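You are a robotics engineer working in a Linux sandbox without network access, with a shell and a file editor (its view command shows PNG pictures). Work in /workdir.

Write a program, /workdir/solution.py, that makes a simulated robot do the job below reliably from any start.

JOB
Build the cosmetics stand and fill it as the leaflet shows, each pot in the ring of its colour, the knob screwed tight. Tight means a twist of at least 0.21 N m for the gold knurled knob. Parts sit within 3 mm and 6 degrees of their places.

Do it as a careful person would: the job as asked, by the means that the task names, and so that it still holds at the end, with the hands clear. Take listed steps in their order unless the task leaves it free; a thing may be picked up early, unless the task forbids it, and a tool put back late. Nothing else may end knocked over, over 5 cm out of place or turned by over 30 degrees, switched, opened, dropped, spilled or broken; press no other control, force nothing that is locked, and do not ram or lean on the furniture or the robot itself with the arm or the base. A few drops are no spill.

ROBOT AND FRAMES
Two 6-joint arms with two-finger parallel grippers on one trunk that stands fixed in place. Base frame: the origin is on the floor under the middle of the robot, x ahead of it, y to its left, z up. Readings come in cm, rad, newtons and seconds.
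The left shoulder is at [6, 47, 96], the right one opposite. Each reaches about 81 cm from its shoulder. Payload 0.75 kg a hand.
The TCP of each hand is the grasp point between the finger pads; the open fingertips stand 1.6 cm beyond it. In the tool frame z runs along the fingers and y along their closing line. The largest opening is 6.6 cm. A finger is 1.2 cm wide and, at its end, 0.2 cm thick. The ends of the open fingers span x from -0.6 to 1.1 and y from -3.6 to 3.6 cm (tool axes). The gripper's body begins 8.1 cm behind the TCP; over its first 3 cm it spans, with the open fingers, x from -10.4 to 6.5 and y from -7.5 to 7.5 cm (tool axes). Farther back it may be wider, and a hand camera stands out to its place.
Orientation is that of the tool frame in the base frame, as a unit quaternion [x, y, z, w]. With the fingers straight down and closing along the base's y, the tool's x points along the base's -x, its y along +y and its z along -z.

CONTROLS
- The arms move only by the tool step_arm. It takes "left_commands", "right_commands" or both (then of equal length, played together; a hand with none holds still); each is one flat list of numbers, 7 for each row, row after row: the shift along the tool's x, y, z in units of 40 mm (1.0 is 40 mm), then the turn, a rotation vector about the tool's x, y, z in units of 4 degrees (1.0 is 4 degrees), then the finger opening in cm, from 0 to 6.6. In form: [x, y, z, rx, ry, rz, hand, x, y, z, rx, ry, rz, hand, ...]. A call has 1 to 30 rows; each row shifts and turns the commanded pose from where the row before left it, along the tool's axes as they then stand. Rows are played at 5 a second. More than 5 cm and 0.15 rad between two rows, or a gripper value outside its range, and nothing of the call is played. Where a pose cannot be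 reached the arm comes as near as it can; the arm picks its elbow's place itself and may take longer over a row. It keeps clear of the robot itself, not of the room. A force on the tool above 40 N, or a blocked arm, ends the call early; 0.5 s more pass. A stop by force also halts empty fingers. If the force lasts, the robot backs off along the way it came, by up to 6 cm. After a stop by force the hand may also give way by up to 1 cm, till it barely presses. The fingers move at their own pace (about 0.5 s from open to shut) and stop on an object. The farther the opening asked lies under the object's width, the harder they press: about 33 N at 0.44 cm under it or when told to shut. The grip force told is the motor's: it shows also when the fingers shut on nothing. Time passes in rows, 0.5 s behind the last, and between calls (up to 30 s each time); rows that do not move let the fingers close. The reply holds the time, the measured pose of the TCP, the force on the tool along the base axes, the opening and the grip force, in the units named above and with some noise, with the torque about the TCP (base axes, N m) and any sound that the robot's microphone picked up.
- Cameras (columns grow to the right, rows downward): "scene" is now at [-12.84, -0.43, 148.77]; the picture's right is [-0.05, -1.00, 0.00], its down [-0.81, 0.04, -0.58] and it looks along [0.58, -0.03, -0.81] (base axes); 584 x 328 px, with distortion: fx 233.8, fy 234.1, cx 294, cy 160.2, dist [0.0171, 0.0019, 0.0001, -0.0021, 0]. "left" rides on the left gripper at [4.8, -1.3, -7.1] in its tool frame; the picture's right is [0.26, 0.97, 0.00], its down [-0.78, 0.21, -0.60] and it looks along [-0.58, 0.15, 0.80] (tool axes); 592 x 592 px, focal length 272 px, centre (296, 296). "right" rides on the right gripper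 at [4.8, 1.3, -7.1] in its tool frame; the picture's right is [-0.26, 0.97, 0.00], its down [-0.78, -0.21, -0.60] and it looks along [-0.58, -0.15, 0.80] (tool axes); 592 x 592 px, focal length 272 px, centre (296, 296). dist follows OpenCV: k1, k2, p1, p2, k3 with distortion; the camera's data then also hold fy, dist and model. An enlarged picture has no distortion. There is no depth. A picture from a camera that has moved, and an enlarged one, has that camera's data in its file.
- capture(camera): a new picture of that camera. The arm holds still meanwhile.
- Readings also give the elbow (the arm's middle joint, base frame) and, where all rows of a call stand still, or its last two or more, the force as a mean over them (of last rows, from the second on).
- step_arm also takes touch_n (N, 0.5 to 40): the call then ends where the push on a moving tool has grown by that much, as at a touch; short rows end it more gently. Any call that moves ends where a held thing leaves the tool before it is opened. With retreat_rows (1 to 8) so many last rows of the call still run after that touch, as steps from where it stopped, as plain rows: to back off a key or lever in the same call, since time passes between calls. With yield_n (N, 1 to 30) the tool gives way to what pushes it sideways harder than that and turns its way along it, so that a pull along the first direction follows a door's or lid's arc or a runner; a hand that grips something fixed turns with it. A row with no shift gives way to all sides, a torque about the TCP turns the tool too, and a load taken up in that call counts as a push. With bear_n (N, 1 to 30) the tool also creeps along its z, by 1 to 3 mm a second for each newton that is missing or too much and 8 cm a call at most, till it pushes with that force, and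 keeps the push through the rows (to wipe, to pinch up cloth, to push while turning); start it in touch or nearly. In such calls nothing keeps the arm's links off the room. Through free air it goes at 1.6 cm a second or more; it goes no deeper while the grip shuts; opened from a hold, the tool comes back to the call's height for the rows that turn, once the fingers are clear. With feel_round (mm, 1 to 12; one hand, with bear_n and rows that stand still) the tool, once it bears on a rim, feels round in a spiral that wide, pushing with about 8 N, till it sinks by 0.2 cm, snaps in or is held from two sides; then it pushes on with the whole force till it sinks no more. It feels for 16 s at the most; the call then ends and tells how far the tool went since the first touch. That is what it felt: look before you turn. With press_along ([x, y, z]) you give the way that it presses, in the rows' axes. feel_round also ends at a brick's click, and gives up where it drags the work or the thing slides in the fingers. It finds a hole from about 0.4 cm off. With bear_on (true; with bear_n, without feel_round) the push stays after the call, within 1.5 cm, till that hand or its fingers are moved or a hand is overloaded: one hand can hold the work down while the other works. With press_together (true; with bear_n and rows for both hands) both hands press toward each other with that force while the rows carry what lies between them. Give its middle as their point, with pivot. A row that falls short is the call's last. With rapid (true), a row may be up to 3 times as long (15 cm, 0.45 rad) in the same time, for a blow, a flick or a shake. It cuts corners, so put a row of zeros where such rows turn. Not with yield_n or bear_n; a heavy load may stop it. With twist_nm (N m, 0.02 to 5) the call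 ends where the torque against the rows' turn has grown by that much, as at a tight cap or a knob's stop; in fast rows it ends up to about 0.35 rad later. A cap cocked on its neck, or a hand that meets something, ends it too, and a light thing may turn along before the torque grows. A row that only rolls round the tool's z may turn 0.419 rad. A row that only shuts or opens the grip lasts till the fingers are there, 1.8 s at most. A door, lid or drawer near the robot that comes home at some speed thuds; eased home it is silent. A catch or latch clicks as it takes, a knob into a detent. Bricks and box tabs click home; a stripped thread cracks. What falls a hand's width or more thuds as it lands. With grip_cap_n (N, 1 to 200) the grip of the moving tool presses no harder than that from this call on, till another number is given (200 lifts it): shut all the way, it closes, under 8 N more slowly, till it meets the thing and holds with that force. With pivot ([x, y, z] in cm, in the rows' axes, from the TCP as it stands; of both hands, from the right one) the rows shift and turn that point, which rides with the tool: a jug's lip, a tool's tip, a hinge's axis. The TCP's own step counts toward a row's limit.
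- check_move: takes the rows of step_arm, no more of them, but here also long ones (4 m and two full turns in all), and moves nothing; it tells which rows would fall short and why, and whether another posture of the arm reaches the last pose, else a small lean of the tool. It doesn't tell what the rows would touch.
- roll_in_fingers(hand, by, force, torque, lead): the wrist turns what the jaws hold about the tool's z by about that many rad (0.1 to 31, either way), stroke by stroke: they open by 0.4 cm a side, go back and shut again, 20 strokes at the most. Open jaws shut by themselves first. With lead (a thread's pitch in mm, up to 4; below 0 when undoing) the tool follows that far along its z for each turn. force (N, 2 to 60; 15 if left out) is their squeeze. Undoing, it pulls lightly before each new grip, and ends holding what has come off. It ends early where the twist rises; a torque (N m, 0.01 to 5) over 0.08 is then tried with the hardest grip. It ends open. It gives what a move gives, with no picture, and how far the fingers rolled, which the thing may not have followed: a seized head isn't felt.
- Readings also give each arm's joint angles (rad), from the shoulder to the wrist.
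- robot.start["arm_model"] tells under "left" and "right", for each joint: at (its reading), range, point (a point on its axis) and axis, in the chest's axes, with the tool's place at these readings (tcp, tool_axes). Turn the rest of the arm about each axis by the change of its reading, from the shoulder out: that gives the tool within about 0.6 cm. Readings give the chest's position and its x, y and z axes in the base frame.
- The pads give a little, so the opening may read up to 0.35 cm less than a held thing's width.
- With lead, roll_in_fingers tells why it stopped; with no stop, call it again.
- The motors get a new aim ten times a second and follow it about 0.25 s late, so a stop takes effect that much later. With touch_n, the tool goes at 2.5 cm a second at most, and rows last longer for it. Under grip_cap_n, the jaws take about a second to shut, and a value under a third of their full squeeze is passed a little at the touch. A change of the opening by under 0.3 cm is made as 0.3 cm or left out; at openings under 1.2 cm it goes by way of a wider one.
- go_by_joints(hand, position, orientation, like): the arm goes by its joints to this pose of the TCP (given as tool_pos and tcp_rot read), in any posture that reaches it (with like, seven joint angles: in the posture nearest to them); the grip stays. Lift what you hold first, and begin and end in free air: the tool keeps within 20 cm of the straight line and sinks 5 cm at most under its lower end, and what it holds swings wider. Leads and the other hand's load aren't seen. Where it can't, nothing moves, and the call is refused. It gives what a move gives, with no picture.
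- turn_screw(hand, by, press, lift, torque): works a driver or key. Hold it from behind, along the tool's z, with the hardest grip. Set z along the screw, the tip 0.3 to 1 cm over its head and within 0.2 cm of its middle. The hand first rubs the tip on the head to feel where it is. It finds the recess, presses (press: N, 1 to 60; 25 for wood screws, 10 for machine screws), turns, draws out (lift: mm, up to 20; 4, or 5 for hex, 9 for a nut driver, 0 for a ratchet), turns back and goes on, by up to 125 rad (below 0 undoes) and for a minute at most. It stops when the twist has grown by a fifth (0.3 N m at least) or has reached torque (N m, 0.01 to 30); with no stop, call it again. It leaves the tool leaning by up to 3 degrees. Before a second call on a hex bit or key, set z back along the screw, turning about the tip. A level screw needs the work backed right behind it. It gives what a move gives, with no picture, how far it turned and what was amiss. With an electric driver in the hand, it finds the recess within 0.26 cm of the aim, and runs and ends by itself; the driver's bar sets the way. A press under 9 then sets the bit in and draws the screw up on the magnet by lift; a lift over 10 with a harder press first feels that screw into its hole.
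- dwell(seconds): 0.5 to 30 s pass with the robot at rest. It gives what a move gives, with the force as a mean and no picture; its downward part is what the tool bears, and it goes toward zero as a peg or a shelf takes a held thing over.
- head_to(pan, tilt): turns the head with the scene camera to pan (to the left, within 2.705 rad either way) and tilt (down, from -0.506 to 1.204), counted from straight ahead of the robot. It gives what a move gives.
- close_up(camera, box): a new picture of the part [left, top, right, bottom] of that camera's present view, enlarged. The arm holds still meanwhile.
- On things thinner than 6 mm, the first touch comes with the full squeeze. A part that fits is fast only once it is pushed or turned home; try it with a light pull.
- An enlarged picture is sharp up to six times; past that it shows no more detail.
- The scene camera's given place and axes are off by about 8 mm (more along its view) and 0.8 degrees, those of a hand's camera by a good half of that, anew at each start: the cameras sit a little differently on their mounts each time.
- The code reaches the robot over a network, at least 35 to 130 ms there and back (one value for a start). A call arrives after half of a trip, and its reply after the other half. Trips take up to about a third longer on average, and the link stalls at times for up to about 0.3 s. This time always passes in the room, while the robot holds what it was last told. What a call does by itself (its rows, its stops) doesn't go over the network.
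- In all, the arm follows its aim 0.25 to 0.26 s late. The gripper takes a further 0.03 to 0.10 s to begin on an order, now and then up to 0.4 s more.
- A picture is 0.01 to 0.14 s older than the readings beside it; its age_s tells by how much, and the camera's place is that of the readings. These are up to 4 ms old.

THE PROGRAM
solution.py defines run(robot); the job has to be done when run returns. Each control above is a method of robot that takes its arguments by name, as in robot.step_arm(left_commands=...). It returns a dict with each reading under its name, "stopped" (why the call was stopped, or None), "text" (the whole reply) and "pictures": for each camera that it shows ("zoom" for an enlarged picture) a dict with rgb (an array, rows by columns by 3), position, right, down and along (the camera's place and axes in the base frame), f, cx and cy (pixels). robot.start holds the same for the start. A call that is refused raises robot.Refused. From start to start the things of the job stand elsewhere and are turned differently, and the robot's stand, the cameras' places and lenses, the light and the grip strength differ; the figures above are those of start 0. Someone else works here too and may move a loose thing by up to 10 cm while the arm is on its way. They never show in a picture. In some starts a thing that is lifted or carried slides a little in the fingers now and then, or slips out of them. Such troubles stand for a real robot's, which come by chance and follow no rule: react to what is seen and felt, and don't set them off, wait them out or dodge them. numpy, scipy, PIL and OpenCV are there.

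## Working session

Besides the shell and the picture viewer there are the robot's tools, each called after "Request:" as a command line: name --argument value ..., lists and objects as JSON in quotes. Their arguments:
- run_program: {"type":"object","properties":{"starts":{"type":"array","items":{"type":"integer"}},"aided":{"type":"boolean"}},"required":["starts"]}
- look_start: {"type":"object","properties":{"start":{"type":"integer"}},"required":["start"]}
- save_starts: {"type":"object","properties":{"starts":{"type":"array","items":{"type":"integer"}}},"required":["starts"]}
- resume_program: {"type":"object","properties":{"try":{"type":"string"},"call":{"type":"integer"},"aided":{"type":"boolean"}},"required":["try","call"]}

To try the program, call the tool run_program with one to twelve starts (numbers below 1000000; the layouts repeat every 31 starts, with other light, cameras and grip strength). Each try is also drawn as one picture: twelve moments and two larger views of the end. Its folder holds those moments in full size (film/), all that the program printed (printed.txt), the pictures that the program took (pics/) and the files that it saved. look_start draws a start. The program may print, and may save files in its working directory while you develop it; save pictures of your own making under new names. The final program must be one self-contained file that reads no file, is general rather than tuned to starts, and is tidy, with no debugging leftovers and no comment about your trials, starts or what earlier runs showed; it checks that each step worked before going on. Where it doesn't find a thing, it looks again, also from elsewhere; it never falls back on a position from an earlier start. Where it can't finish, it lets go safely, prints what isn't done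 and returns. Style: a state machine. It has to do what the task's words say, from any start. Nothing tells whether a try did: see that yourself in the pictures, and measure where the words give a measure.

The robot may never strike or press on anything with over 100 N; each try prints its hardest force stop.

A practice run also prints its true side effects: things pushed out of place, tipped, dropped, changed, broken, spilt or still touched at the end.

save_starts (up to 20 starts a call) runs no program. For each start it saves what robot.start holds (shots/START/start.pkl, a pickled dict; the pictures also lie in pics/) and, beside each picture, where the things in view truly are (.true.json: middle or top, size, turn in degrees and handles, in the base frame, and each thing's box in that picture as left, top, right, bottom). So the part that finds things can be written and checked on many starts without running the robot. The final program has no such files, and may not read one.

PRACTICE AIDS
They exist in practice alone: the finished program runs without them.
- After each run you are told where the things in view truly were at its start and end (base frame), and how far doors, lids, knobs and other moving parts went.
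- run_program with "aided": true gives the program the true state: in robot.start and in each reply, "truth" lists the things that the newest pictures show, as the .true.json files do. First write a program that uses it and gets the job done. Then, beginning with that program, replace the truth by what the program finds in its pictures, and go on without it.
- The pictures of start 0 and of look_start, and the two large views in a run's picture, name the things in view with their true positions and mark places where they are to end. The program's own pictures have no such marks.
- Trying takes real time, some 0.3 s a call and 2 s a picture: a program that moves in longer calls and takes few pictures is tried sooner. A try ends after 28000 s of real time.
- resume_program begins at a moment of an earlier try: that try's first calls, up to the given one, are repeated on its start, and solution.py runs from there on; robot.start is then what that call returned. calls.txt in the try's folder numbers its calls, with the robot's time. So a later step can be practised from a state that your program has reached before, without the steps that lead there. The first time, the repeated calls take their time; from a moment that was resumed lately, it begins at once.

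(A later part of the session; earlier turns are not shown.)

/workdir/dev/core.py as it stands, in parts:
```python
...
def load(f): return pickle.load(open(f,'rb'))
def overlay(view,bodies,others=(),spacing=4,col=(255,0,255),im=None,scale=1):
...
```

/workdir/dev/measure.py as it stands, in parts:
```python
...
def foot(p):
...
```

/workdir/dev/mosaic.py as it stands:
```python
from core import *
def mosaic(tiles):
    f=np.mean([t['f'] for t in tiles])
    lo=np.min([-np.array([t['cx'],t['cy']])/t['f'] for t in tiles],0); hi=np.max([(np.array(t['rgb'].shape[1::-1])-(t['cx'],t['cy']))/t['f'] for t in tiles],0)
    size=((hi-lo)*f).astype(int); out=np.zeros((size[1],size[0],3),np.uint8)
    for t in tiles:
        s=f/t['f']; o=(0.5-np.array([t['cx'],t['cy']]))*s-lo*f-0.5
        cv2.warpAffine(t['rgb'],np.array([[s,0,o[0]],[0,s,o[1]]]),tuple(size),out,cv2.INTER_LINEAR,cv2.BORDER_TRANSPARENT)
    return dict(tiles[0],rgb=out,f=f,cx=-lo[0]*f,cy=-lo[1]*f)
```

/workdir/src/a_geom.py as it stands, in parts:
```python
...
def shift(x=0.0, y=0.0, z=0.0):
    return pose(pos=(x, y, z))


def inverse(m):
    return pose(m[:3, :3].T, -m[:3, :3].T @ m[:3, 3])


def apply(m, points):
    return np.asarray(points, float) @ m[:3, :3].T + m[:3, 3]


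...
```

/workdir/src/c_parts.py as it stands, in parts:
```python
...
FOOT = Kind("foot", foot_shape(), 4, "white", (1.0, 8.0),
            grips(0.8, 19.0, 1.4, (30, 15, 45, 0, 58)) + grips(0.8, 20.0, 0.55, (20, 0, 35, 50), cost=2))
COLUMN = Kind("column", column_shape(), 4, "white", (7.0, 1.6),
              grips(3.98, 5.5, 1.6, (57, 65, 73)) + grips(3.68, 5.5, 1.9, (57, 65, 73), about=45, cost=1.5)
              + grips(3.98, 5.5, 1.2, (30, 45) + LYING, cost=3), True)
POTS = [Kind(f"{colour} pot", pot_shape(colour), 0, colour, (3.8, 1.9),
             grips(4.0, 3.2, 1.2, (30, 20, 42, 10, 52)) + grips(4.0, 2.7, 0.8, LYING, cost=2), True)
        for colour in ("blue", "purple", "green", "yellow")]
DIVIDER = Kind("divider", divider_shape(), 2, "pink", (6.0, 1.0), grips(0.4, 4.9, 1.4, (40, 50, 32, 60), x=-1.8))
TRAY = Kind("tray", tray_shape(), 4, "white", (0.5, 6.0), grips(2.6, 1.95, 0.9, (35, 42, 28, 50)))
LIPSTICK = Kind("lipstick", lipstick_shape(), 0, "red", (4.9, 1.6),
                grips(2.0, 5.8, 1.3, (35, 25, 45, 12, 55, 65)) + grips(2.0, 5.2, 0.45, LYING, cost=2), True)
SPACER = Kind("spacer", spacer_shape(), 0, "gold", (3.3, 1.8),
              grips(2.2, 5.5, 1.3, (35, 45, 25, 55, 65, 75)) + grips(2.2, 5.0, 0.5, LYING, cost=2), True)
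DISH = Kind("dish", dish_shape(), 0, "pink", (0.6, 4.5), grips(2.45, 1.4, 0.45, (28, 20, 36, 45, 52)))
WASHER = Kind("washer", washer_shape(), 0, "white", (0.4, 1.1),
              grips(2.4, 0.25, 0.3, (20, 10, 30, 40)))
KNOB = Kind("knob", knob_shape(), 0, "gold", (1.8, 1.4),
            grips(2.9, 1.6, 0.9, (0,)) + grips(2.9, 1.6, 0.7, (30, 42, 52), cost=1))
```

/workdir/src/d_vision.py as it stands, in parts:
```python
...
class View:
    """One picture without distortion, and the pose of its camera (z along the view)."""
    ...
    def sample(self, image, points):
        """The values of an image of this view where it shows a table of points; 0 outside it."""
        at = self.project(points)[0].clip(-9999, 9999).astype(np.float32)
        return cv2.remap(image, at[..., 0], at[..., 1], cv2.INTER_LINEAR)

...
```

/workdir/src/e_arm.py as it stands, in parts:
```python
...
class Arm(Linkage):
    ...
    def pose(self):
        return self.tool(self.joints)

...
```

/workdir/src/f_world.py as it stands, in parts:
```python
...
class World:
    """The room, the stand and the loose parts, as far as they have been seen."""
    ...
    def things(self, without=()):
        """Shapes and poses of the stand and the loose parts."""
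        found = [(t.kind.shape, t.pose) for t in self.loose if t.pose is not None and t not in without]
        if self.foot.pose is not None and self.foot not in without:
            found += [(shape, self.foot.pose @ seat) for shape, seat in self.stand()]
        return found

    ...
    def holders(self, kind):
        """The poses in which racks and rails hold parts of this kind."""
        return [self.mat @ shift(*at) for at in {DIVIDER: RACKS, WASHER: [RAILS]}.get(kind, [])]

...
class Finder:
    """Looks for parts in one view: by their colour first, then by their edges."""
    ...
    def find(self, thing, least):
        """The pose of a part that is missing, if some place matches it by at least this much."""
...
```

```bash
cd /workdir && cat src/f_world.py src/g_cal.py; cat dev/run_cal.py; cat dev/core.py
```

```text
# ------------------------------------------------------------------ what stands where

MAT_COLOUR = np.array([0.367, 0.51, 0.467], np.float32)
COLOURS = {  # hue (degrees), saturation and brightness, in light that gives the mat its colour
    "white": ((-60, 300), (0.0, 0.13), 0.72),
    "pink": ((-28, 12), (0.11, 0.42), 0.45),
    "red": ((-25, 16), (0.42, 1.0), 0.12),
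    "gold": ((26, 100), (0.42, 1.0), 0.12),
    "yellow": ((36, 66), (0.40, 1.0), 0.2),
    "green": ((122, 160), (0.40, 1.0), 0.12),
    "blue": ((192, 236), (0.36, 1.0), 0.12),
    "purple": ((240, 295), (0.24, 1.0), 0.12),
}


def level_grid(xs, ys, z):
    return np.stack(np.broadcast_arrays(xs[:, None], ys[None], z), -1).astype(float)


@dataclass(eq=False)
class Thing:
    kind: Kind
    pose: np.ndarray = None     # None while it is not known
    seat: np.ndarray = None     # its pose in the foot's frame, once it is on the stand


class World:
    """The room, the stand and the loose parts, as far as they have been seen."""

    MAT_SHAPE, FIXTURES, ROOM, PLATFORM = mat_shape(), fixtures_shape(), room_shapes(), platform_shape()

    def __init__(self):
        self.mat = None
        self.foot = Thing(FOOT)
        self.parts = [Thing(kind) for kind in
                      [COLUMN, *POTS, *[DIVIDER] * 4, TRAY, *[LIPSTICK] * 4, SPACER, DISH, WASHER, KNOB]]
        self.rings = {}

    @property
    def loose(self):
        return [t for t in self.parts if t.seat is None]

    def stand(self):
        """The foot and all that sits on it, in the foot's frame."""
        return [(FOOT.shape, np.eye(4))] + [(t.kind.shape, t.seat) for t in self.parts if t.seat is not None]

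    def things(self, without=()):
        """Shapes and poses of the stand and the loose parts."""
        found = [(t.kind.shape, t.pose) for t in self.loose if t.pose is not None and t not in without]
        if self.foot.pose is not None and self.foot not in without:
            found += [(shape, self.foot.pose @ seat) for shape, seat in self.stand()]
        return found

    def solids(self, without=()):
        fixed = [(shape, self.mat) for shape in (self.MAT_SHAPE, self.FIXTURES, *self.ROOM)]
        return self.things(without) + fixed + [(self.PLATFORM, np.eye(4))]

    def screens(self, without=()):
        """What may hide a thing in a picture."""
        return self.things(without) + [(self.FIXTURES, self.mat), (self.PLATFORM, np.eye(4))]

    @staticmethod
    def clearance(balls, solids):
        """The least gap between some balls and some solids, counted up to 3 cm."""
        least, middle = 3.0, balls[:, :3].mean(0)
        size = (np.linalg.norm(balls[:, :3] - middle, axis=1) + balls[:, 3]).max()
        for shape, place in solids:
            back = inverse(place)
            if box_distance(apply(back, middle)[None], shape.bounds[None])[0, 0] < size + least:
                least = min(least, (shape.distance(apply(back, balls[:, :3]), balls[:, 3] + least) - balls[:, 3]).min())
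        return least

    def off_mat(self, point):
        """How far a point lies outside the mat (below 0 inside), and the way out."""
        local = apply(inverse(self.mat), point)[:2]
        over = np.abs(local) - MAT_HALF
        way = over.clip(0) if over.max() > 0 else (over == over.max()) * 1.0
        return norm(over.clip(0)) + min(over.max(), 0), self.mat[:3, :2] @ unit(way * np.sign(local))

    def rests(self, kind, view, pixel, lying):
        """Poses in which a part could rest with its coloured patch at this pixel."""
        patch = UP * kind.patch[0]

        def seen_at(rot, base):
            return pose(rot, view.ground(pixel, base + (rot @ patch)[2]) - rot @ patch)

        if lying:
            off = self.off_mat(view.ground(pixel, MAT + kind.radius))[0]
            return [seen_at(rot_z(a) @ rot_y(np.pi / 2), z + kind.radius)
                    for z, fits in ((MAT, off < 2), (TABLE, off > -1)) if fits for a in np.arange(12) * np.pi / 6]
        off, way = self.off_mat(seen_at(np.eye(3), MAT)[:3, 3])
        levels = [(np.eye(3), z) for z, fits in ((MAT, off < 2), (TABLE, off > kind.radius - 3)) if fits]
        if kind.radius > 1.4 and -2 < off < kind.radius + 1:
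            lean = np.arcsin(min((MAT - TABLE) / (kind.radius + max(off, 0)), 0.34))
            levels.append((rot_of(np.cross(UP, way) * lean), TABLE + kind.radius * np.sin(lean)))
        yaws = yaw_of(self.mat) + np.arange(0, 360 / (kind.folds or 360), 30) * DEG
        return [seen_at(rot @ rot_z(a), z) for rot, z in levels for a in yaws]

    def holders(self, kind):
        """The poses in which racks and rails hold parts of this kind."""
        return [self.mat @ shift(*at) for at in {DIVIDER: RACKS, WASHER: [RAILS]}.get(kind, [])]

    def unsteady(self, kind, place):
        """How far a standing part is from a pose in which mat or table would bear it."""
        if lean_of(place) > 5 * DEG:
            return 0.0
        off = self.off_mat(place[:3, 3])[0]
        return max(0.0, off if place[2, 3] > (MAT + TABLE) / 2 else kind.radius - off)

    def crowded(self, kind, place):
        """Whether a part at this place would stand in a thing that is known."""
        core = apply(place, [UP * kind.height * share for share in (0.15, 0.5, 0.85)])
        return any(shape.distance(apply(inverse(m), core), 2).min() < min(kind.shape.bounds[1, 1], 2) - 0.7
                   for shape, m in self.things())


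def find_mat(view):
    """The mat's pose as this view shows it, or None."""
    xs, ys = np.arange(10, 90, 0.5), np.arange(-70, 70, 0.5)
    red, green, _ = np.moveaxis(view.sample(view.tone, level_grid(xs, ys, MAT)), 2, 0)
    greenness = cv2.blur((green - red) / (green + red + 40), (MAT_HALF[::-1] * 4).astype(int).tolist())
    row, column = np.unravel_index(greenness.argmax(), greenness.shape)
    fit = Fitter([view], [(World.MAT_SHAPE, np.eye(4))]).find(shift(xs[row], ys[column], MAT), spread(1.5, 0.8, 0.8, 2))
    return fit.pose if fit.match > 0.35 else None


class Finder:
    """Looks for parts in one view: by their colour first, then by their edges."""

    CELL = 0.25
    SURE, CERTAIN = 0.66, 0.76

    def __init__(self, world, view, screens=()):
        self.world, self.view, self.screens = world, view, list(screens)
        smooth = cv2.GaussianBlur(view.rgb, (0, 0), 1.0).astype(np.float32)
        on_mat = view.sample(smooth, apply(world.mat, level_grid(np.arange(-14, 15), np.arange(-38, 39), 0)))
        on_mat = on_mat[on_mat.min(2) > 0]
        mat = np.median(on_mat, 0) if len(on_mat) else MAT_COLOUR * 200
        self.hsv = cv2.cvtColor(smooth * MAT_COLOUR / mat, cv2.COLOR_RGB2HSV)
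        self.hsv[..., 0] = (self.hsv[..., 0] + 60) % 360 - 60
        self.masks = {}

    def mask(self, colour):
        if colour not in self.masks:
            hue, saturation, brightness = COLOURS[colour]
            inside = cv2.inRange(self.hsv, (hue[0], saturation[0], brightness), (hue[1], saturation[1], 99))
            self.masks[colour] = cv2.dilate(inside, None).astype(np.float32) / 255
        return self.masks[colour]

    def blobs(self, kind):
        """Pixels at which the part's colour shows in about the right size, the likeliest first."""
        height, radius = kind.patch
        grid = level_grid(np.arange(-26, 24, self.CELL), np.arange(-60, 60, self.CELL), height)
        points = apply(self.world.mat, grid)
        top = self.view.sample(self.mask(kind.colour), points)
        taken = np.zeros(self.hsv.shape[:2], np.uint8)
        for shape, place in self.world.things():
            pixels, depth = self.view.project(apply(place, shape.marks[shape.marks[:, 2] < 8, :3]))
            if depth.min() > 1:
                cv2.fillConvexPoly(taken, cv2.convexHull(pixels.astype(np.int32)), 1)
        size = 0.55 * radius / self.CELL
        score = cv2.GaussianBlur(top, (0, 0), size) - cv2.GaussianBlur(top, (0, 0), 2 * size)
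        on_leaflet = (grid[..., 0] + height > 19) & (np.abs(grid[..., 1] + 6) < 30)
        score[on_leaflet | (self.view.sample(taken, points) > 0)] *= 0.25
        for _ in range(24):
            row, column = np.unravel_index(score.argmax(), score.shape)
            if score[row, column] < 0.02:
                return
            cv2.circle(score, (int(column), int(row)), int((radius + 0.8) / self.CELL), 0, -1)
            yield self.view.project(points[row, column])[0]

    def coloured(self, thing, place, reach=0.0):
        """The share of the part's painted faces that show their colours, at the best pose within reach; and that pose."""
        moves = np.arange(-reach, reach + 0.01, self.CELL)
        moves = level_grid(moves, moves, 0).reshape(-1, 3)
        colours, points = zip(*thing.kind.shape.paints)
        colours, points = np.repeat(colours, [len(p) for p in points]), apply(place, np.concatenate(points))
        facing = ~hidden(points, self.view.eye, [(thing.kind.shape, place)], Shape.SKIN)
        shown = facing & ~hidden(points, self.view.eye, self.world.screens([thing]) + self.screens, 0)
        score = np.zeros(len(moves))
        for colour in set(colours[shown]):
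            score += self.view.sample(self.mask(colour), points[shown & (colours == colour)] + moves[:, None]).sum(1)
        score = score / max(shown.sum(), 0.6 * facing.sum(), 1) - 0.01 * np.linalg.norm(moves, axis=1)
        return score.max(), shift(*moves[score.argmax()]) @ place

    def fitter(self, thing):
        return Fitter([self.view], [(thing.kind.shape, np.eye(4))],
                      self.world.screens([thing]) + self.screens, thing.kind.middle)

    def ring_colours(self):
        """For each colour, the number of the foot's ring that has it."""
        a = np.linspace(0, 2 * np.pi, 40)[:, None]
        rings = [np.c_[diagonal(k, RING_CIRCLE) + 2.27 * np.c_[np.cos(a), np.sin(a)], np.full(40, 1.59)] for k in range(4)]
        shares = {pot.colour: self.view.sample(self.mask(pot.colour), apply(self.world.foot.pose, rings)).mean(1)
                  for pot in POTS}
        order = max(permutations(range(4)), key=lambda ks: sum(share[k] for share, k in zip(shares.values(), ks)))
        return dict(zip(shares, order))

    def guesses(self, thing, lying):
        """Poses worth a closer look, the likeliest first."""
        kind, found = thing.kind, []
        for rank, pixel in enumerate(self.blobs(kind)):
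            for place in self.world.rests(kind, self.view, pixel, lying):
                if not self.world.crowded(kind, place):
                    share, place = self.coloured(thing, place, 1.5)
                    if share > 0.4:
                        found.append((0.03 * rank - share, place))
            if len(found) > 30:
                break
        held = [place for place in self.world.holders(kind) if not self.world.crowded(kind, place)]
        return held + [place for _, place in sorted(found, key=lambda f: f[0])[:18]]

    def find(self, thing, least):
        """The pose of a part that is missing, if some place matches it by at least this much."""
        kind, fitter, best, found = thing.kind, self.fitter(thing), least, None
        for lying in (False, True)[:1 + kind.can_lie]:
            if best > self.SURE:
                break
            for guess in self.guesses(thing, lying):
                slack = 3.0 if lean_of(guess) > 0.05 else 0.4
                fit = fitter.find(guess, spread(0.4 + 0.1 * kind.radius, 0.08 * slack, slack,
                                                12 if kind.folds or lying else 0), 2)
                score = fit.match * min(1.0, 0.1 + self.coloured(thing, fit.pose)[0])
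                score -= 0.2 * min(self.world.unsteady(kind, fit.pose), 1.0) + 0.05 * lying
                self.log.append((kind.name, lying, round(score, 2), round(fit.match, 2), fit.pose))
                if score > best and not self.world.crowded(kind, fit.pose):
                    best, found = score, fit.pose
                if best > self.CERTAIN:
                    break
        return found

    log = []


# ------------------------------------------------------------------ calibration

class Calibration:
    """Finds from views of the stand's foot how an arm differs from its readings.

    The unknowns are the offsets of the six joints, the seat of the camera and the seat of the shoulder.
    """

    SPREAD = np.r_[np.array([1.5, 1, 1, 3, 3, 3]) * DEG, [0.5] * 3, [0.5 * DEG] * 3, [1.0] * 3, [0.7 * DEG] * 3]
    NOISE = np.r_[[0.02] * 3, [0.05 * DEG] * 3]
    MIDDLE = UP * 2

    def __init__(self, arm, foot):
        self.arm, self.foot, self.sightings, self.errors = arm, foot, [], np.zeros(18)

    def camera(self, read_joints, errors):
        tool = nudged(self.arm.read.tool(read_joints + errors[:6]), errors[12:], self.arm.read.base[:3, 3])
        return tool @ pose(rot_of(errors[9:12]), errors[6:9]) @ self.arm.mount

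    def viewpoints(self, is_free, count):
        """Free postures whose views of the foot together tell the most."""
        arm, rng, middle, options = self.arm, np.random.default_rng(0), apply(self.foot, self.MIDDLE), []
        for _ in range(8000):
            ray = -rot_z(rng.uniform(0, 2 * np.pi)) @ rot_y(rng.uniform(0.1, 1.0))[:, 2]
            turn = turn_onto(UP, ray) @ rot_z(rng.uniform(0, 2 * np.pi)) @ rot_y(rng.uniform(0, 0.4))
            camera = pose(turn @ rot_z(rng.uniform(0, 2 * np.pi)), middle - ray * rng.uniform(27, 44))
            tool = camera @ inverse(arm.mount)
            q = arm.posture(tool)
            if arm.reaches(tool, 2.0) and np.abs(q[[3, 5]]).max() < 2 and is_free(q):
                effects = np.array([step_between(camera, self.camera(q, e / 100), middle) * 100 / self.NOISE
                                    for e in np.diag(self.SPREAD)])
                options.append((q, effects @ effects.T))
            if len(options) == 120:
                break
        known, chosen = np.eye(18), []
        while options and len(chosen) < count:
            q, gain = options.pop(np.argmax([np.linalg.slogdet(known + gain)[1] for _, gain in options]))
            known = known + gain
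            chosen.append(q)
        return chosen

    def misses(self, errors):
        return np.array([step_between(self.foot, self.camera(q, errors) @ seen, apply(self.foot, self.MIDDLE))
                         for q, seen in self.sightings]) / self.NOISE

    def add(self, view, foot):
        """Takes in the foot's pose as one view gave it, and puts the arm right."""
        self.sightings.append((view.read_joints, inverse(view.pose) @ foot))
        self.errors = errors = least_squares(lambda e: np.r_[self.misses(e).ravel(), e / self.SPREAD], self.errors,
                                             x_scale=self.SPREAD, loss="soft_l1", f_scale=1.5).x
        self.arm.offsets, self.arm.mount_error = errors[:6], pose(rot_of(errors[9:12]), errors[6:9])
        self.arm.base = nudged(self.arm.read.base, errors[12:], self.arm.read.base[:3, 3])

    def agreeing(self):
        """The number of views that the result explains."""
        return int((np.abs(self.misses(self.errors)).max(1) < 6).sum()) if self.sightings else 0
import pickle,time
def run(robot):
    rd=dict(robot.start); arms=[Arm(robot,s,rd) for s in ('left','right')]; W=World(); log=[]; pics=[]; t0=time.time()
    for a in arms: a.stow()
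    head=Head(robot); area=level_grid(np.array([19,80]),np.array([-56,60]),78).reshape(-1,3)
    area=np.r_[area+4*UP,area-4*UP]
    view=head.look(area,3,2); W.mat=find_mat(view); F=Finder(W,view); W.foot.pose=F.find(W.foot,.45)
    cal=Calibration(arms,W.foot.pose); solids=W.solids()
    def free(arm,q):
        b=arm.bulk(q,6.6); return (b[:-6,2]-b[:-6,3]).min()>100 and W.clearance(b+(0,0,0,2),solids)>2.5
    for a in arms:
        qs=cal.viewpoints(a,free,14); n=0
        while qs:
            q=qs.pop(np.argmin([np.abs(x-a.joints).max() for x in qs]))
            low=min((lambda b:(b[:-6,2]-b[:-6,3]).min())(a.bulk(a.joints+(q-a.joints)*s,6.6)) for s in np.linspace(0,1,9))
            a.travel([q] if low>99.5 else [a.park,q]); log.append((a.posture(a.aim),a.posture(a.read_pose)))
            v=a.look(); ft=Fitter([v],W.stand(),[a.screen()],UP*2).find(W.foot.pose,spread(2,1.5,3.5) if n<3 else spread(1,1,2),5)
            z=a.look(apply(ft.pose,FOOT.shape.marks[:,:3][FOOT.shape.marks[:,2]<11]),.5)
            ft=Fitter([v,z],W.stand(),[a.screen()],UP*2).refine(ft.pose,ft.pose,spread(1,1,3))
            pics.append([(x.rgb,x.f,x.centre,x.pose) for x in (v,z)]+[ft.pose,ft.match])
            if ft.match>.55: W.foot.pose=cal.add(a,z,ft.pose); n+=1
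            else: print('bad view',ft.match)
        a.travel([a.park])
    m=cal.misses(cal.values)[0]*cal.NOISE
    print('resid mm',(m[:,:3].std(0)*10).round(2),'deg',(m[:,3:].std(0)/DEG).round(2),'foot',W.foot.pose[:3,3].round(2),round(yaw_of(W.foot.pose)/DEG%90,1))
    ft=Fitter([view],W.stand(),[],UP*2).find(W.foot.pose,spread(1.5,1.0,1.0,2),5)
    head.correction=W.foot.pose@inverse(ft.pose); view.pose=head.correction@view.pose
    W.mat=Fitter([view],[(W.MAT_SHAPE,np.eye(4))]).find(shift(*apply(head.correction,W.mat[:3,3])[:2],MAT),spread(1,0,0,2)).pose
    F=Finder(W,view); W.rings=F.ring_colours()
    for th in sorted(W.parts,key=lambda t:[TRAY,DISH,DIVIDER,*POTS,LIPSTICK,COLUMN,SPACER,WASHER,KNOB].index(t.kind)): th.pose=F.find(th,.45)
    print('missing',[t.kind.name for t in W.parts if t.pose is None],list(W.rings.values()),'%.0fs'%(time.time()-t0),rd['time'])
    pickle.dump(dict(mat=W.mat,foot=W.foot.pose,rings=W.rings,parts=[t.pose for t in W.parts],log=log,rgb=view.rgb,f=view.f,centre=view.centre,pose=view.pose,cal=cal.values,sight=cal.sightings,mounts=[a.mount for a in arms],sh=[a.shoulder for a in arms],pics=pics),open('world.pk','wb'))
import glob as _g
for _f in sorted(_g.glob('/workdir/src/*.py')):
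    exec(compile(open(_f).read(),_f,'exec'),globals())
import pickle
def load(f): return pickle.load(open(f,'rb'))
def overlay(view,bodies,others=(),spacing=4,col=(255,0,255),im=None,scale=1):
    if im is None:
        im=(255*(view.rgb/255.)**0.8).astype(np.uint8)
        if scale!=1: im=cv2.resize(im,None,fx=scale,fy=scale,interpolation=cv2.INTER_CUBIC)
    p,t=visible_edges(view,bodies,others,spacing)
    if len(p):
        for u in view.project(p)[0]:
            u=(u+0.5)*scale-0.5
            cv2.circle(im,(int(u[0]*16),int(u[1]*16)),12,col,-1,cv2.LINE_AA,4)
    return im
def sheet(ims,f,cols=3,w=None):
    if w: ims=[cv2.resize(i,(w,int(i.shape[0]*w/i.shape[1])),interpolation=cv2.INTER_AREA) for i in ims]
    H=max(i.shape[0] for i in ims); W=max(i.shape[1] for i in ims)
    M=np.zeros(((len(ims)+cols-1)//cols*H,min(cols,len(ims))*W,3),np.uint8)
    for k,i in enumerate(ims): M[k//cols*H:k//cols*H+i.shape[0],k%cols*W:k%cols*W+i.shape[1]]=i
    cv2.imwrite(f,M[...,::-1])
def label(im,t):
    cv2.putText(im,t,(4,16),0,0.55,(0,0,0),3); cv2.putText(im,t,(4,16),0,0.55,(255,255,0),1); return im
```

View /workdir/start0/pics/000_scene.png

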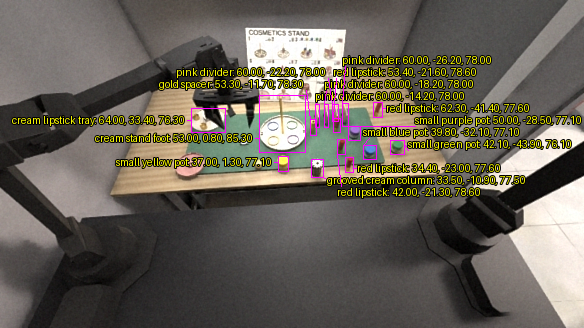

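```bash
cd /workdir && cat dev/tfind.py; cat dev/surv0.py; cat > dev/t2.py <<'E'
import sys; sys.path.insert(0,'/workdir/dev')
from core import *
d=load('/workdir/runs/014_start0/world.pk')
cv2.imwrite('/workdir/v/m0.png',cv2.resize(d['rgb'],None,fx=.7,fy=.7,interpolation=cv2.INTER_AREA)[...,::-1]); print(d['rgb'].shape, d['f'])
print(d['mat'].round(3), d['foot'].round(3))
E
python3 dev/t2.py; ls runs; ls v | head -80
```

```text
from surv0 import *
ims=[]
for s in map(int,sys.argv[1:]):
    v,G,fit=scene(s); W=World(); W.mat=find_mat(v); F=Finder(W,v); T=truth(s); t0=time.time(); out=[]
    order=sorted(W.parts,key=lambda t:[TRAY,DISH,DIVIDER,*POTS,LIPSTICK,COLUMN,SPACER,WASHER,KNOB].index(t.kind))
    for th in [W.foot]+order:
        t=time.time(); Finder.log.clear(); th.pose=F.find(th,.4); L=Finder.log
        n=th.kind.name
        if th.pose is None: out.append('%s MISSING %s'%(n,sorted([l[2] for l in L])[-1:])); continue
        c=apply(th.pose,UP*th.kind.height/2); e=min([norm(c-x['centre']) for x in T if x['name'].endswith(n) or n=='tray' and n in x['name']],default=-1)
        sc=max(l[2] for l in L); riv=max([l[2] for l in L if norm(apply(l[4],UP*th.kind.height/2)-c)>1.2 or l[4][:3,2]@th.pose[:3,2]<.8],default=0)
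        out.append('%s %.2f/%.2f e%.2f%s %.1fs'%(n[:6],sc,riv,e,' t%d'%(lean_of(th.pose)/DEG) if lean_of(th.pose)>.06 else '',time.time()-t))
    print(s,'%.0fs'%(time.time()-t0),'; '.join(out))
    ims.append(overlay(v,W.things()+[(W.MAT_SHAPE,W.mat)],spacing=3))
sheet(ims[:3],'v/a.png',1)
import sys,json,time; sys.path.insert(0,'/workdir/dev')
from mosaic import *
def truth(s):
    out={}
    for f in glob.glob(f'/workdir/shots/{s}/pics/*.true.json'):
        for t in json.load(open(f))['things']: out[(t['name'],tuple(t['centre']))]=t
    return list(out.values())
import glob
S=(2,8,9,10,15,17,19)
def scene(s):
    """mosaic view corrected by the true foot"""
    v=View(mosaic(load(f'/workdir/runs/012_start{s}/survey.pk')['tiles']))
    t=[t for t in truth(s) if 'foot' in t['name']][0]; G=pose(rot_z(t['yaw']*DEG),(*t['centre'][:2],75))
    fit=Fitter([v],[(foot_shape(),np.eye(4))],middle=(0,0,1)).find(G,spread(1.5,1.0,1.0,2),5)
    v.pose=G@inverse(fit.pose)@v.pose
    return v,G,fit
(624, 1697, 3) 1053.1333333333332
[[ 1.0000e+00 -1.0000e-03  0.0000e+00  5.1685e+01]
 [ 1.0000e-03  1.0000e+00  0.0000e+00  4.0000e-03]
 [ 0.0000e+00  0.0000e+00  1.0000e+00  7.5000e+01]
 [ 0.0000e+00  0.0000e+00  0.0000e+00  1.0000e+00]] [[ 1.0000e+00  6.0000e-03 -3.0000e-03  5.3274e+01]
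 [-6.0000e-03  1.0000e+00  9.0000e-03  1.6400e-01]
 [ 3.0000e-03 -9.0000e-03  1.0000e+00  7.4995e+01]
 [ 0.0000e+00  0.0000e+00  0.0000e+00  1.0000e+00]]
002_start0
003_start0
004_start0
005_start3
006_start3
007_start4
008_start4
009_start4
010_start4
011_start4
012_start10
012_start13
012_start15
012_start17
012_start19
012_start2
012_start8
012_start9
013_start13
013_start3
014_start0
014_start16
014_start3
014_start5
a.png
b.png
m0.png
```

View /workdir/v/m0.png

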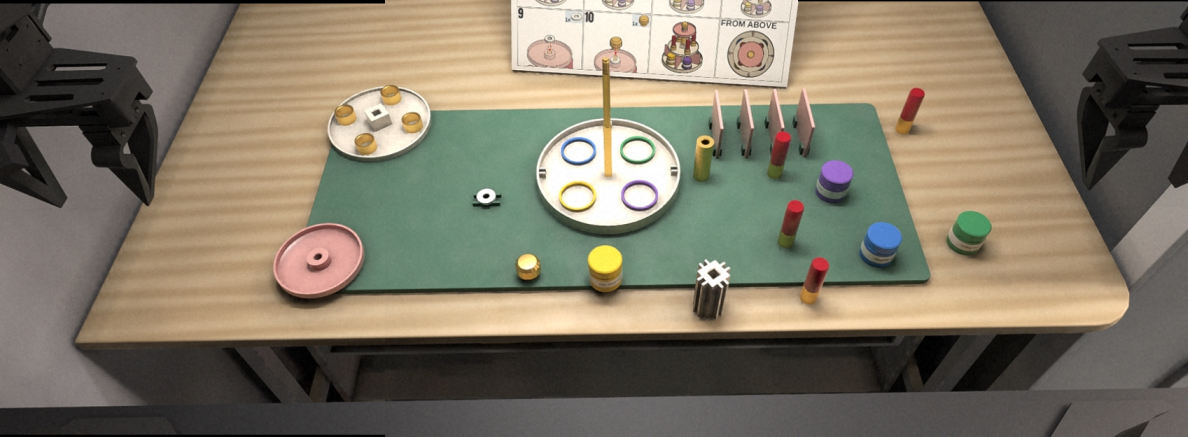

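```bash
cd /workdir && cat >> dev/core.py <<'E'
def view_of(rgb,f,centre,P):
    return View(dict(rgb=rgb,f=f,cx=centre[0]+.5,cy=centre[1]+.5,right=P[:3,0],down=P[:3,1],along=P[:3,2],position=P[:3,3]))
np.set_printoptions(suppress=True,linewidth=170)
E
cat > dev/t2.py <<'E'
import sys; sys.path.insert(0,'/workdir/dev')
from core import *
d=load('/workdir/runs/014_start0/world.pk')
v=view_of(d['rgb'],d['f'],d['centre'],d['pose']); W=World(); W.mat=d['mat']; W.foot.pose=d['foot']; F=Finder(W,v)
for th in sorted(W.parts,key=lambda t:[TRAY,DISH,DIVIDER,*POTS,LIPSTICK,COLUMN,SPACER,WASHER,KNOB].index(t.kind)):
    Finder.log.clear(); th.pose=F.find(th,.45)
    print(th.kind.name, None if th.pose is None else th.pose[:3,3].round(2), [(l[2],l[3],l[4][:3,3].round(1).tolist()) for l in sorted(Finder.log,key=lambda l:-l[2])[:2]])
im=overlay(v,W.things()+[(W.MAT_SHAPE,W.mat)]+[(k.shape,p) for k in (DIVIDER,WASHER) for p in W.holders(k)],spacing=4)
cv2.imwrite('v/a.png',im[50:500,350:1450,::-1])
E
python3 dev/t2.py
```

```text
tray [64.14 32.61 75.  ] [(0.77, 0.77, [64.1, 32.6, 75.0])]
dish [40.2  35.76 75.  ] [(0.57, 0.57, [40.2, 35.7, 75.0]), (0.57, 0.57, [40.2, 35.8, 75.0])]
divider None [(np.float64(0.42), 0.49, [58.8, -26.7, 75.0]), (np.float64(0.4), 0.87, [60.3, -26.9, 75.0])]
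divider None [(np.float64(0.42), 0.49, [58.8, -26.7, 75.0]), (np.float64(0.4), 0.87, [60.3, -26.9, 75.0])]
divider None [(np.float64(0.42), 0.49, [58.8, -26.7, 75.0]), (np.float64(0.4), 0.87, [60.3, -26.9, 75.0])]
divider None [(np.float64(0.42), 0.49, [58.8, -26.7, 75.0]), (np.float64(0.4), 0.87, [60.3, -26.9, 75.0])]
blue pot [ 40.15 -32.82  75.  ] [(0.77, 0.77, [40.2, -32.8, 75.0])]
purple pot [ 50.42 -29.26  75.  ] [(0.74, 0.74, [50.4, -29.3, 75.0]), (0.73, 0.73, [50.4, -29.3, 75.0])]
green pot [ 42.47 -44.77  74.  ] [(np.float64(0.69), 0.75, [42.5, -44.8, 74.0]), (np.float64(0.69), 0.74, [42.5, -44.8, 74.0])]
yellow pot [37.32  0.74 75.  ] [(0.73, 0.73, [37.3, 0.7, 75.0]), (0.71, 0.71, [37.3, 0.7, 75.0])]
lipstick [ 62.87 -42.36  74.  ] [(0.88, 0.88, [62.9, -42.4, 74.0])]
lipstick [ 34.68 -23.61  74.  ] [(np.float64(0.76), 0.84, [34.7, -23.6, 74.0]), (np.float64(0.76), 0.84, [34.7, -23.6, 74.0])]
lipstick [ 53.79 -22.3   75.  ] [(np.float64(0.69), 0.88, [53.8, -22.3, 75.0]), (np.float64(0.69), 0.9, [42.3, -21.9, 75.0])]
lipstick [ 42.29 -21.94  75.  ] [(np.float64(0.82), 0.88, [34.7, -23.6, 74.0]), (np.float64(0.69), 0.9, [42.3, -21.9, 75.0])]
column None [(np.float64(0.31), 0.46, [33.4, -11.9, 74.0]), (np.float64(0.19), 0.77, [33.7, -11.4, 74.0])]
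spacer [ 53.6  -12.33  75.  ] [(np.float64(0.7), 0.89, [53.6, -12.3, 75.0]), (np.float64(0.7), 0.9, [53.6, -12.3, 75.0])]
washer None [(np.float64(0.19), 0.27, [69.2, -5.0, 74.0]), (np.float64(0.18), 0.29, [69.1, -2.2, 74.0])]
knob [38.11 10.05 75.  ] [(np.float64(0.66), 0.85, [38.1, 10.0, 75.0]), (np.float64(0.52), 0.62, [39.0, 10.1, 74.5])]
```

View /workdir/v/a.png

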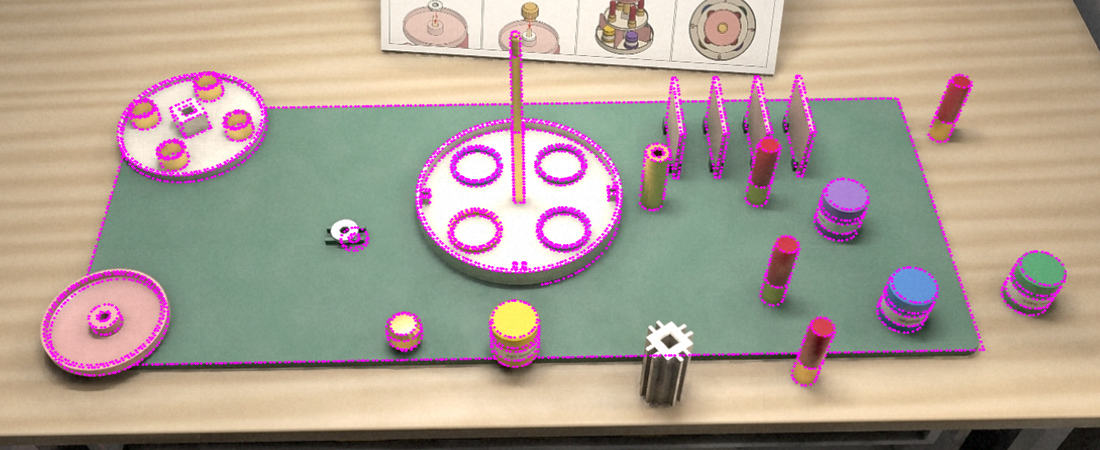

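```bash
cd /workdir && cat > dev/t3.py <<'E'
import sys; sys.path.insert(0,'/workdir/dev')
from core import *
import glob
for f in sorted(glob.glob('/workdir/runs/01[34]*/world.pk')):
    d=load(f)
    if 'rgb' not in d: continue
    v=view_of(d['rgb'],d['f'],d['centre'],d['pose']); W=World(); W.mat=d['mat']; W.foot.pose=d['foot']; F=Finder(W,v)
    def st(p): 
        h=v.sample(F.hsv,p[None])[0]; return np.percentile(h,[20,50,80],axis=0).T.round(2).tolist()
    print(f, 'mat rel', [ (t.kind.name,(inverse(W.mat)@p)[:3,3].round(2).tolist()) for t,p in zip(W.parts,d['parts']) if p is not None and t.kind in(WASHER,)], 'foot',(inverse(W.mat)@W.foot.pose)[:3,3].round(2))
    print('  foot',st(apply(W.foot.pose,FOOT.shape.paints[0][1])))
    P=dict((t.kind.name,p) for t,p in zip(W.parts,d['parts']))
    if '014_start0' in f: P['column']=shift(33.7,-11.4,74); P['washer']=W.mat@shift(-2.3,15.9,.7); P['divider']=shift(60.3,-26.9,75)
    for k in (COLUMN,WASHER,DIVIDER,TRAY,DISH):
        if P[k.name] is not None: print('  ',k.name,st(apply(P[k.name],k.shape.paints[0][1])))
E
python3 dev/t3.py
```

```text
/workdir/runs/013_start13/world.pk mat rel [('washer', [-1.33, 16.35, -0.0])] foot [-0.21  2.11 -0.  ]
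  foot [[136.66, 194.45, 202.46], [0.03, 0.04, 0.2], [0.8, 0.95, 1.02]]
   column [[201.87, 204.72, 206.25], [0.04, 0.05, 0.05], [0.72, 0.73, 0.76]]
   washer [[211.74, 212.9, 213.64], [0.11, 0.12, 0.12], [1.1, 1.12, 1.13]]
   divider [[-10.16, -8.89, -5.43], [0.14, 0.15, 0.16], [0.93, 0.94, 0.95]]
   tray [[42.88, 145.96, 171.99], [0.02, 0.02, 0.5], [0.62, 0.78, 0.84]]
   dish [[-7.66, -6.39, -5.79], [0.2, 0.2, 0.21], [0.75, 0.77, 0.79]]
/workdir/runs/013_start3/world.pk mat rel [('washer', [-2.71, 15.95, 0.7])] foot [ 0.76 -0.05 -0.02]
  foot [[140.76, 154.63, 182.98], [0.02, 0.02, 0.12], [0.83, 1.0, 1.05]]
   column [[178.6, 186.26, 192.09], [0.03, 0.03, 0.03], [1.08, 1.09, 1.1]]
   washer [[209.27, 210.66, 211.81], [0.1, 0.1, 0.11], [1.16, 1.17, 1.18]]
   divider [[-7.74, -6.64, -2.73], [0.16, 0.17, 0.17], [0.94, 0.96, 0.98]]
   tray [[42.84, 131.96, 155.65], [0.02, 0.02, 0.24], [0.67, 0.79, 0.85]]
   dish [[-7.21, -6.24, -5.01], [0.22, 0.23, 0.23], [0.68, 0.72, 0.75]]
/workdir/runs/014_start0/world.pk mat rel [] foot [ 1.59  0.16 -0.01]
  foot [[173.67, 200.63, 208.21], [0.1, 0.16, 0.16], [0.82, 0.95, 1.0]]
   column [[206.81, 207.7, 208.23], [0.15, 0.16, 0.16], [0.99, 1.0, 1.0]]
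   washer [[197.2, 206.95, 208.04], [0.16, 0.16, 0.16], [0.53, 0.9, 0.99]]
   divider [[-23.24, -14.32, -5.59], [0.07, 0.07, 0.1], [0.8, 0.81, 0.82]]
   tray [[45.16, 162.23, 171.84], [0.04, 0.04, 0.3], [0.66, 0.78, 0.85]]
   dish [[-7.47, -6.05, -4.94], [0.19, 0.19, 0.2], [0.73, 0.75, 0.77]]
/workdir/runs/014_start16/world.pk mat rel [('washer', [-1.51, 16.31, -0.0])] foot [ 1.5   0.15 -0.01]
  foot [[166.07, 200.68, 213.66], [0.01, 0.02, 0.13], [0.84, 0.99, 1.05]]
   column [[207.26, 209.26, 213.53], [0.02, 0.03, 0.03], [1.1, 1.11, 1.11]]
   washer [[214.92, 215.73, 216.55], [0.1, 0.1, 0.11], [1.18, 1.18, 1.19]]
   divider [[-12.37, -10.9, -5.57], [0.17, 0.17, 0.18], [0.95, 0.96, 0.99]]
   tray [[41.95, 127.21, 189.74], [0.01, 0.02, 0.25], [0.68, 0.81, 0.87]]
   dish [[-8.67, -7.42, -6.77], [0.21, 0.22, 0.23], [0.79, 0.82, 0.84]]
/workdir/runs/014_start3/world.pk mat rel [('washer', [-2.72, 15.93, 0.7])] foot [ 0.76 -0.06 -0.02]
  foot [[133.18, 151.57, 179.26], [0.01, 0.02, 0.12], [0.83, 1.0, 1.05]]
   column [[180.22, 188.73, 193.54], [0.02, 0.02, 0.03], [1.08, 1.09, 1.1]]
   washer [[210.61, 212.13, 213.33], [0.1, 0.1, 0.1], [1.16, 1.17, 1.18]]
   divider [[-8.43, -6.7, -2.74], [0.17, 0.18, 0.18], [0.92, 0.93, 0.94]]
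   tray [[42.84, 108.78, 148.3], [0.01, 0.02, 0.25], [0.67, 0.78, 0.84]]
   dish [[-6.9, -6.05, -5.09], [0.22, 0.23, 0.23], [0.68, 0.72, 0.75]]
/workdir/runs/014_start5/world.pk mat rel [('washer', [-1.24, 16.28, -0.0])] foot [-3.96  0.04  0.01]
  foot [[162.16, 182.26, 190.84], [0.03, 0.04, 0.1], [0.82, 0.94, 1.0]]
   column [[189.3, 192.93, 195.58], [0.04, 0.05, 0.05], [0.99, 1.01, 1.02]]
   washer [[209.32, 210.24, 210.55], [0.12, 0.12, 0.12], [1.08, 1.1, 1.11]]
   divider [[-11.33, -8.29, -4.65], [0.13, 0.14, 0.15], [0.91, 0.93, 0.94]]
   tray [[44.83, 156.87, 168.04], [0.02, 0.03, 0.32], [0.65, 0.79, 0.86]]
   dish [[-11.95, -11.14, -9.89], [0.18, 0.19, 0.2], [0.7, 0.74, 0.76]]
```

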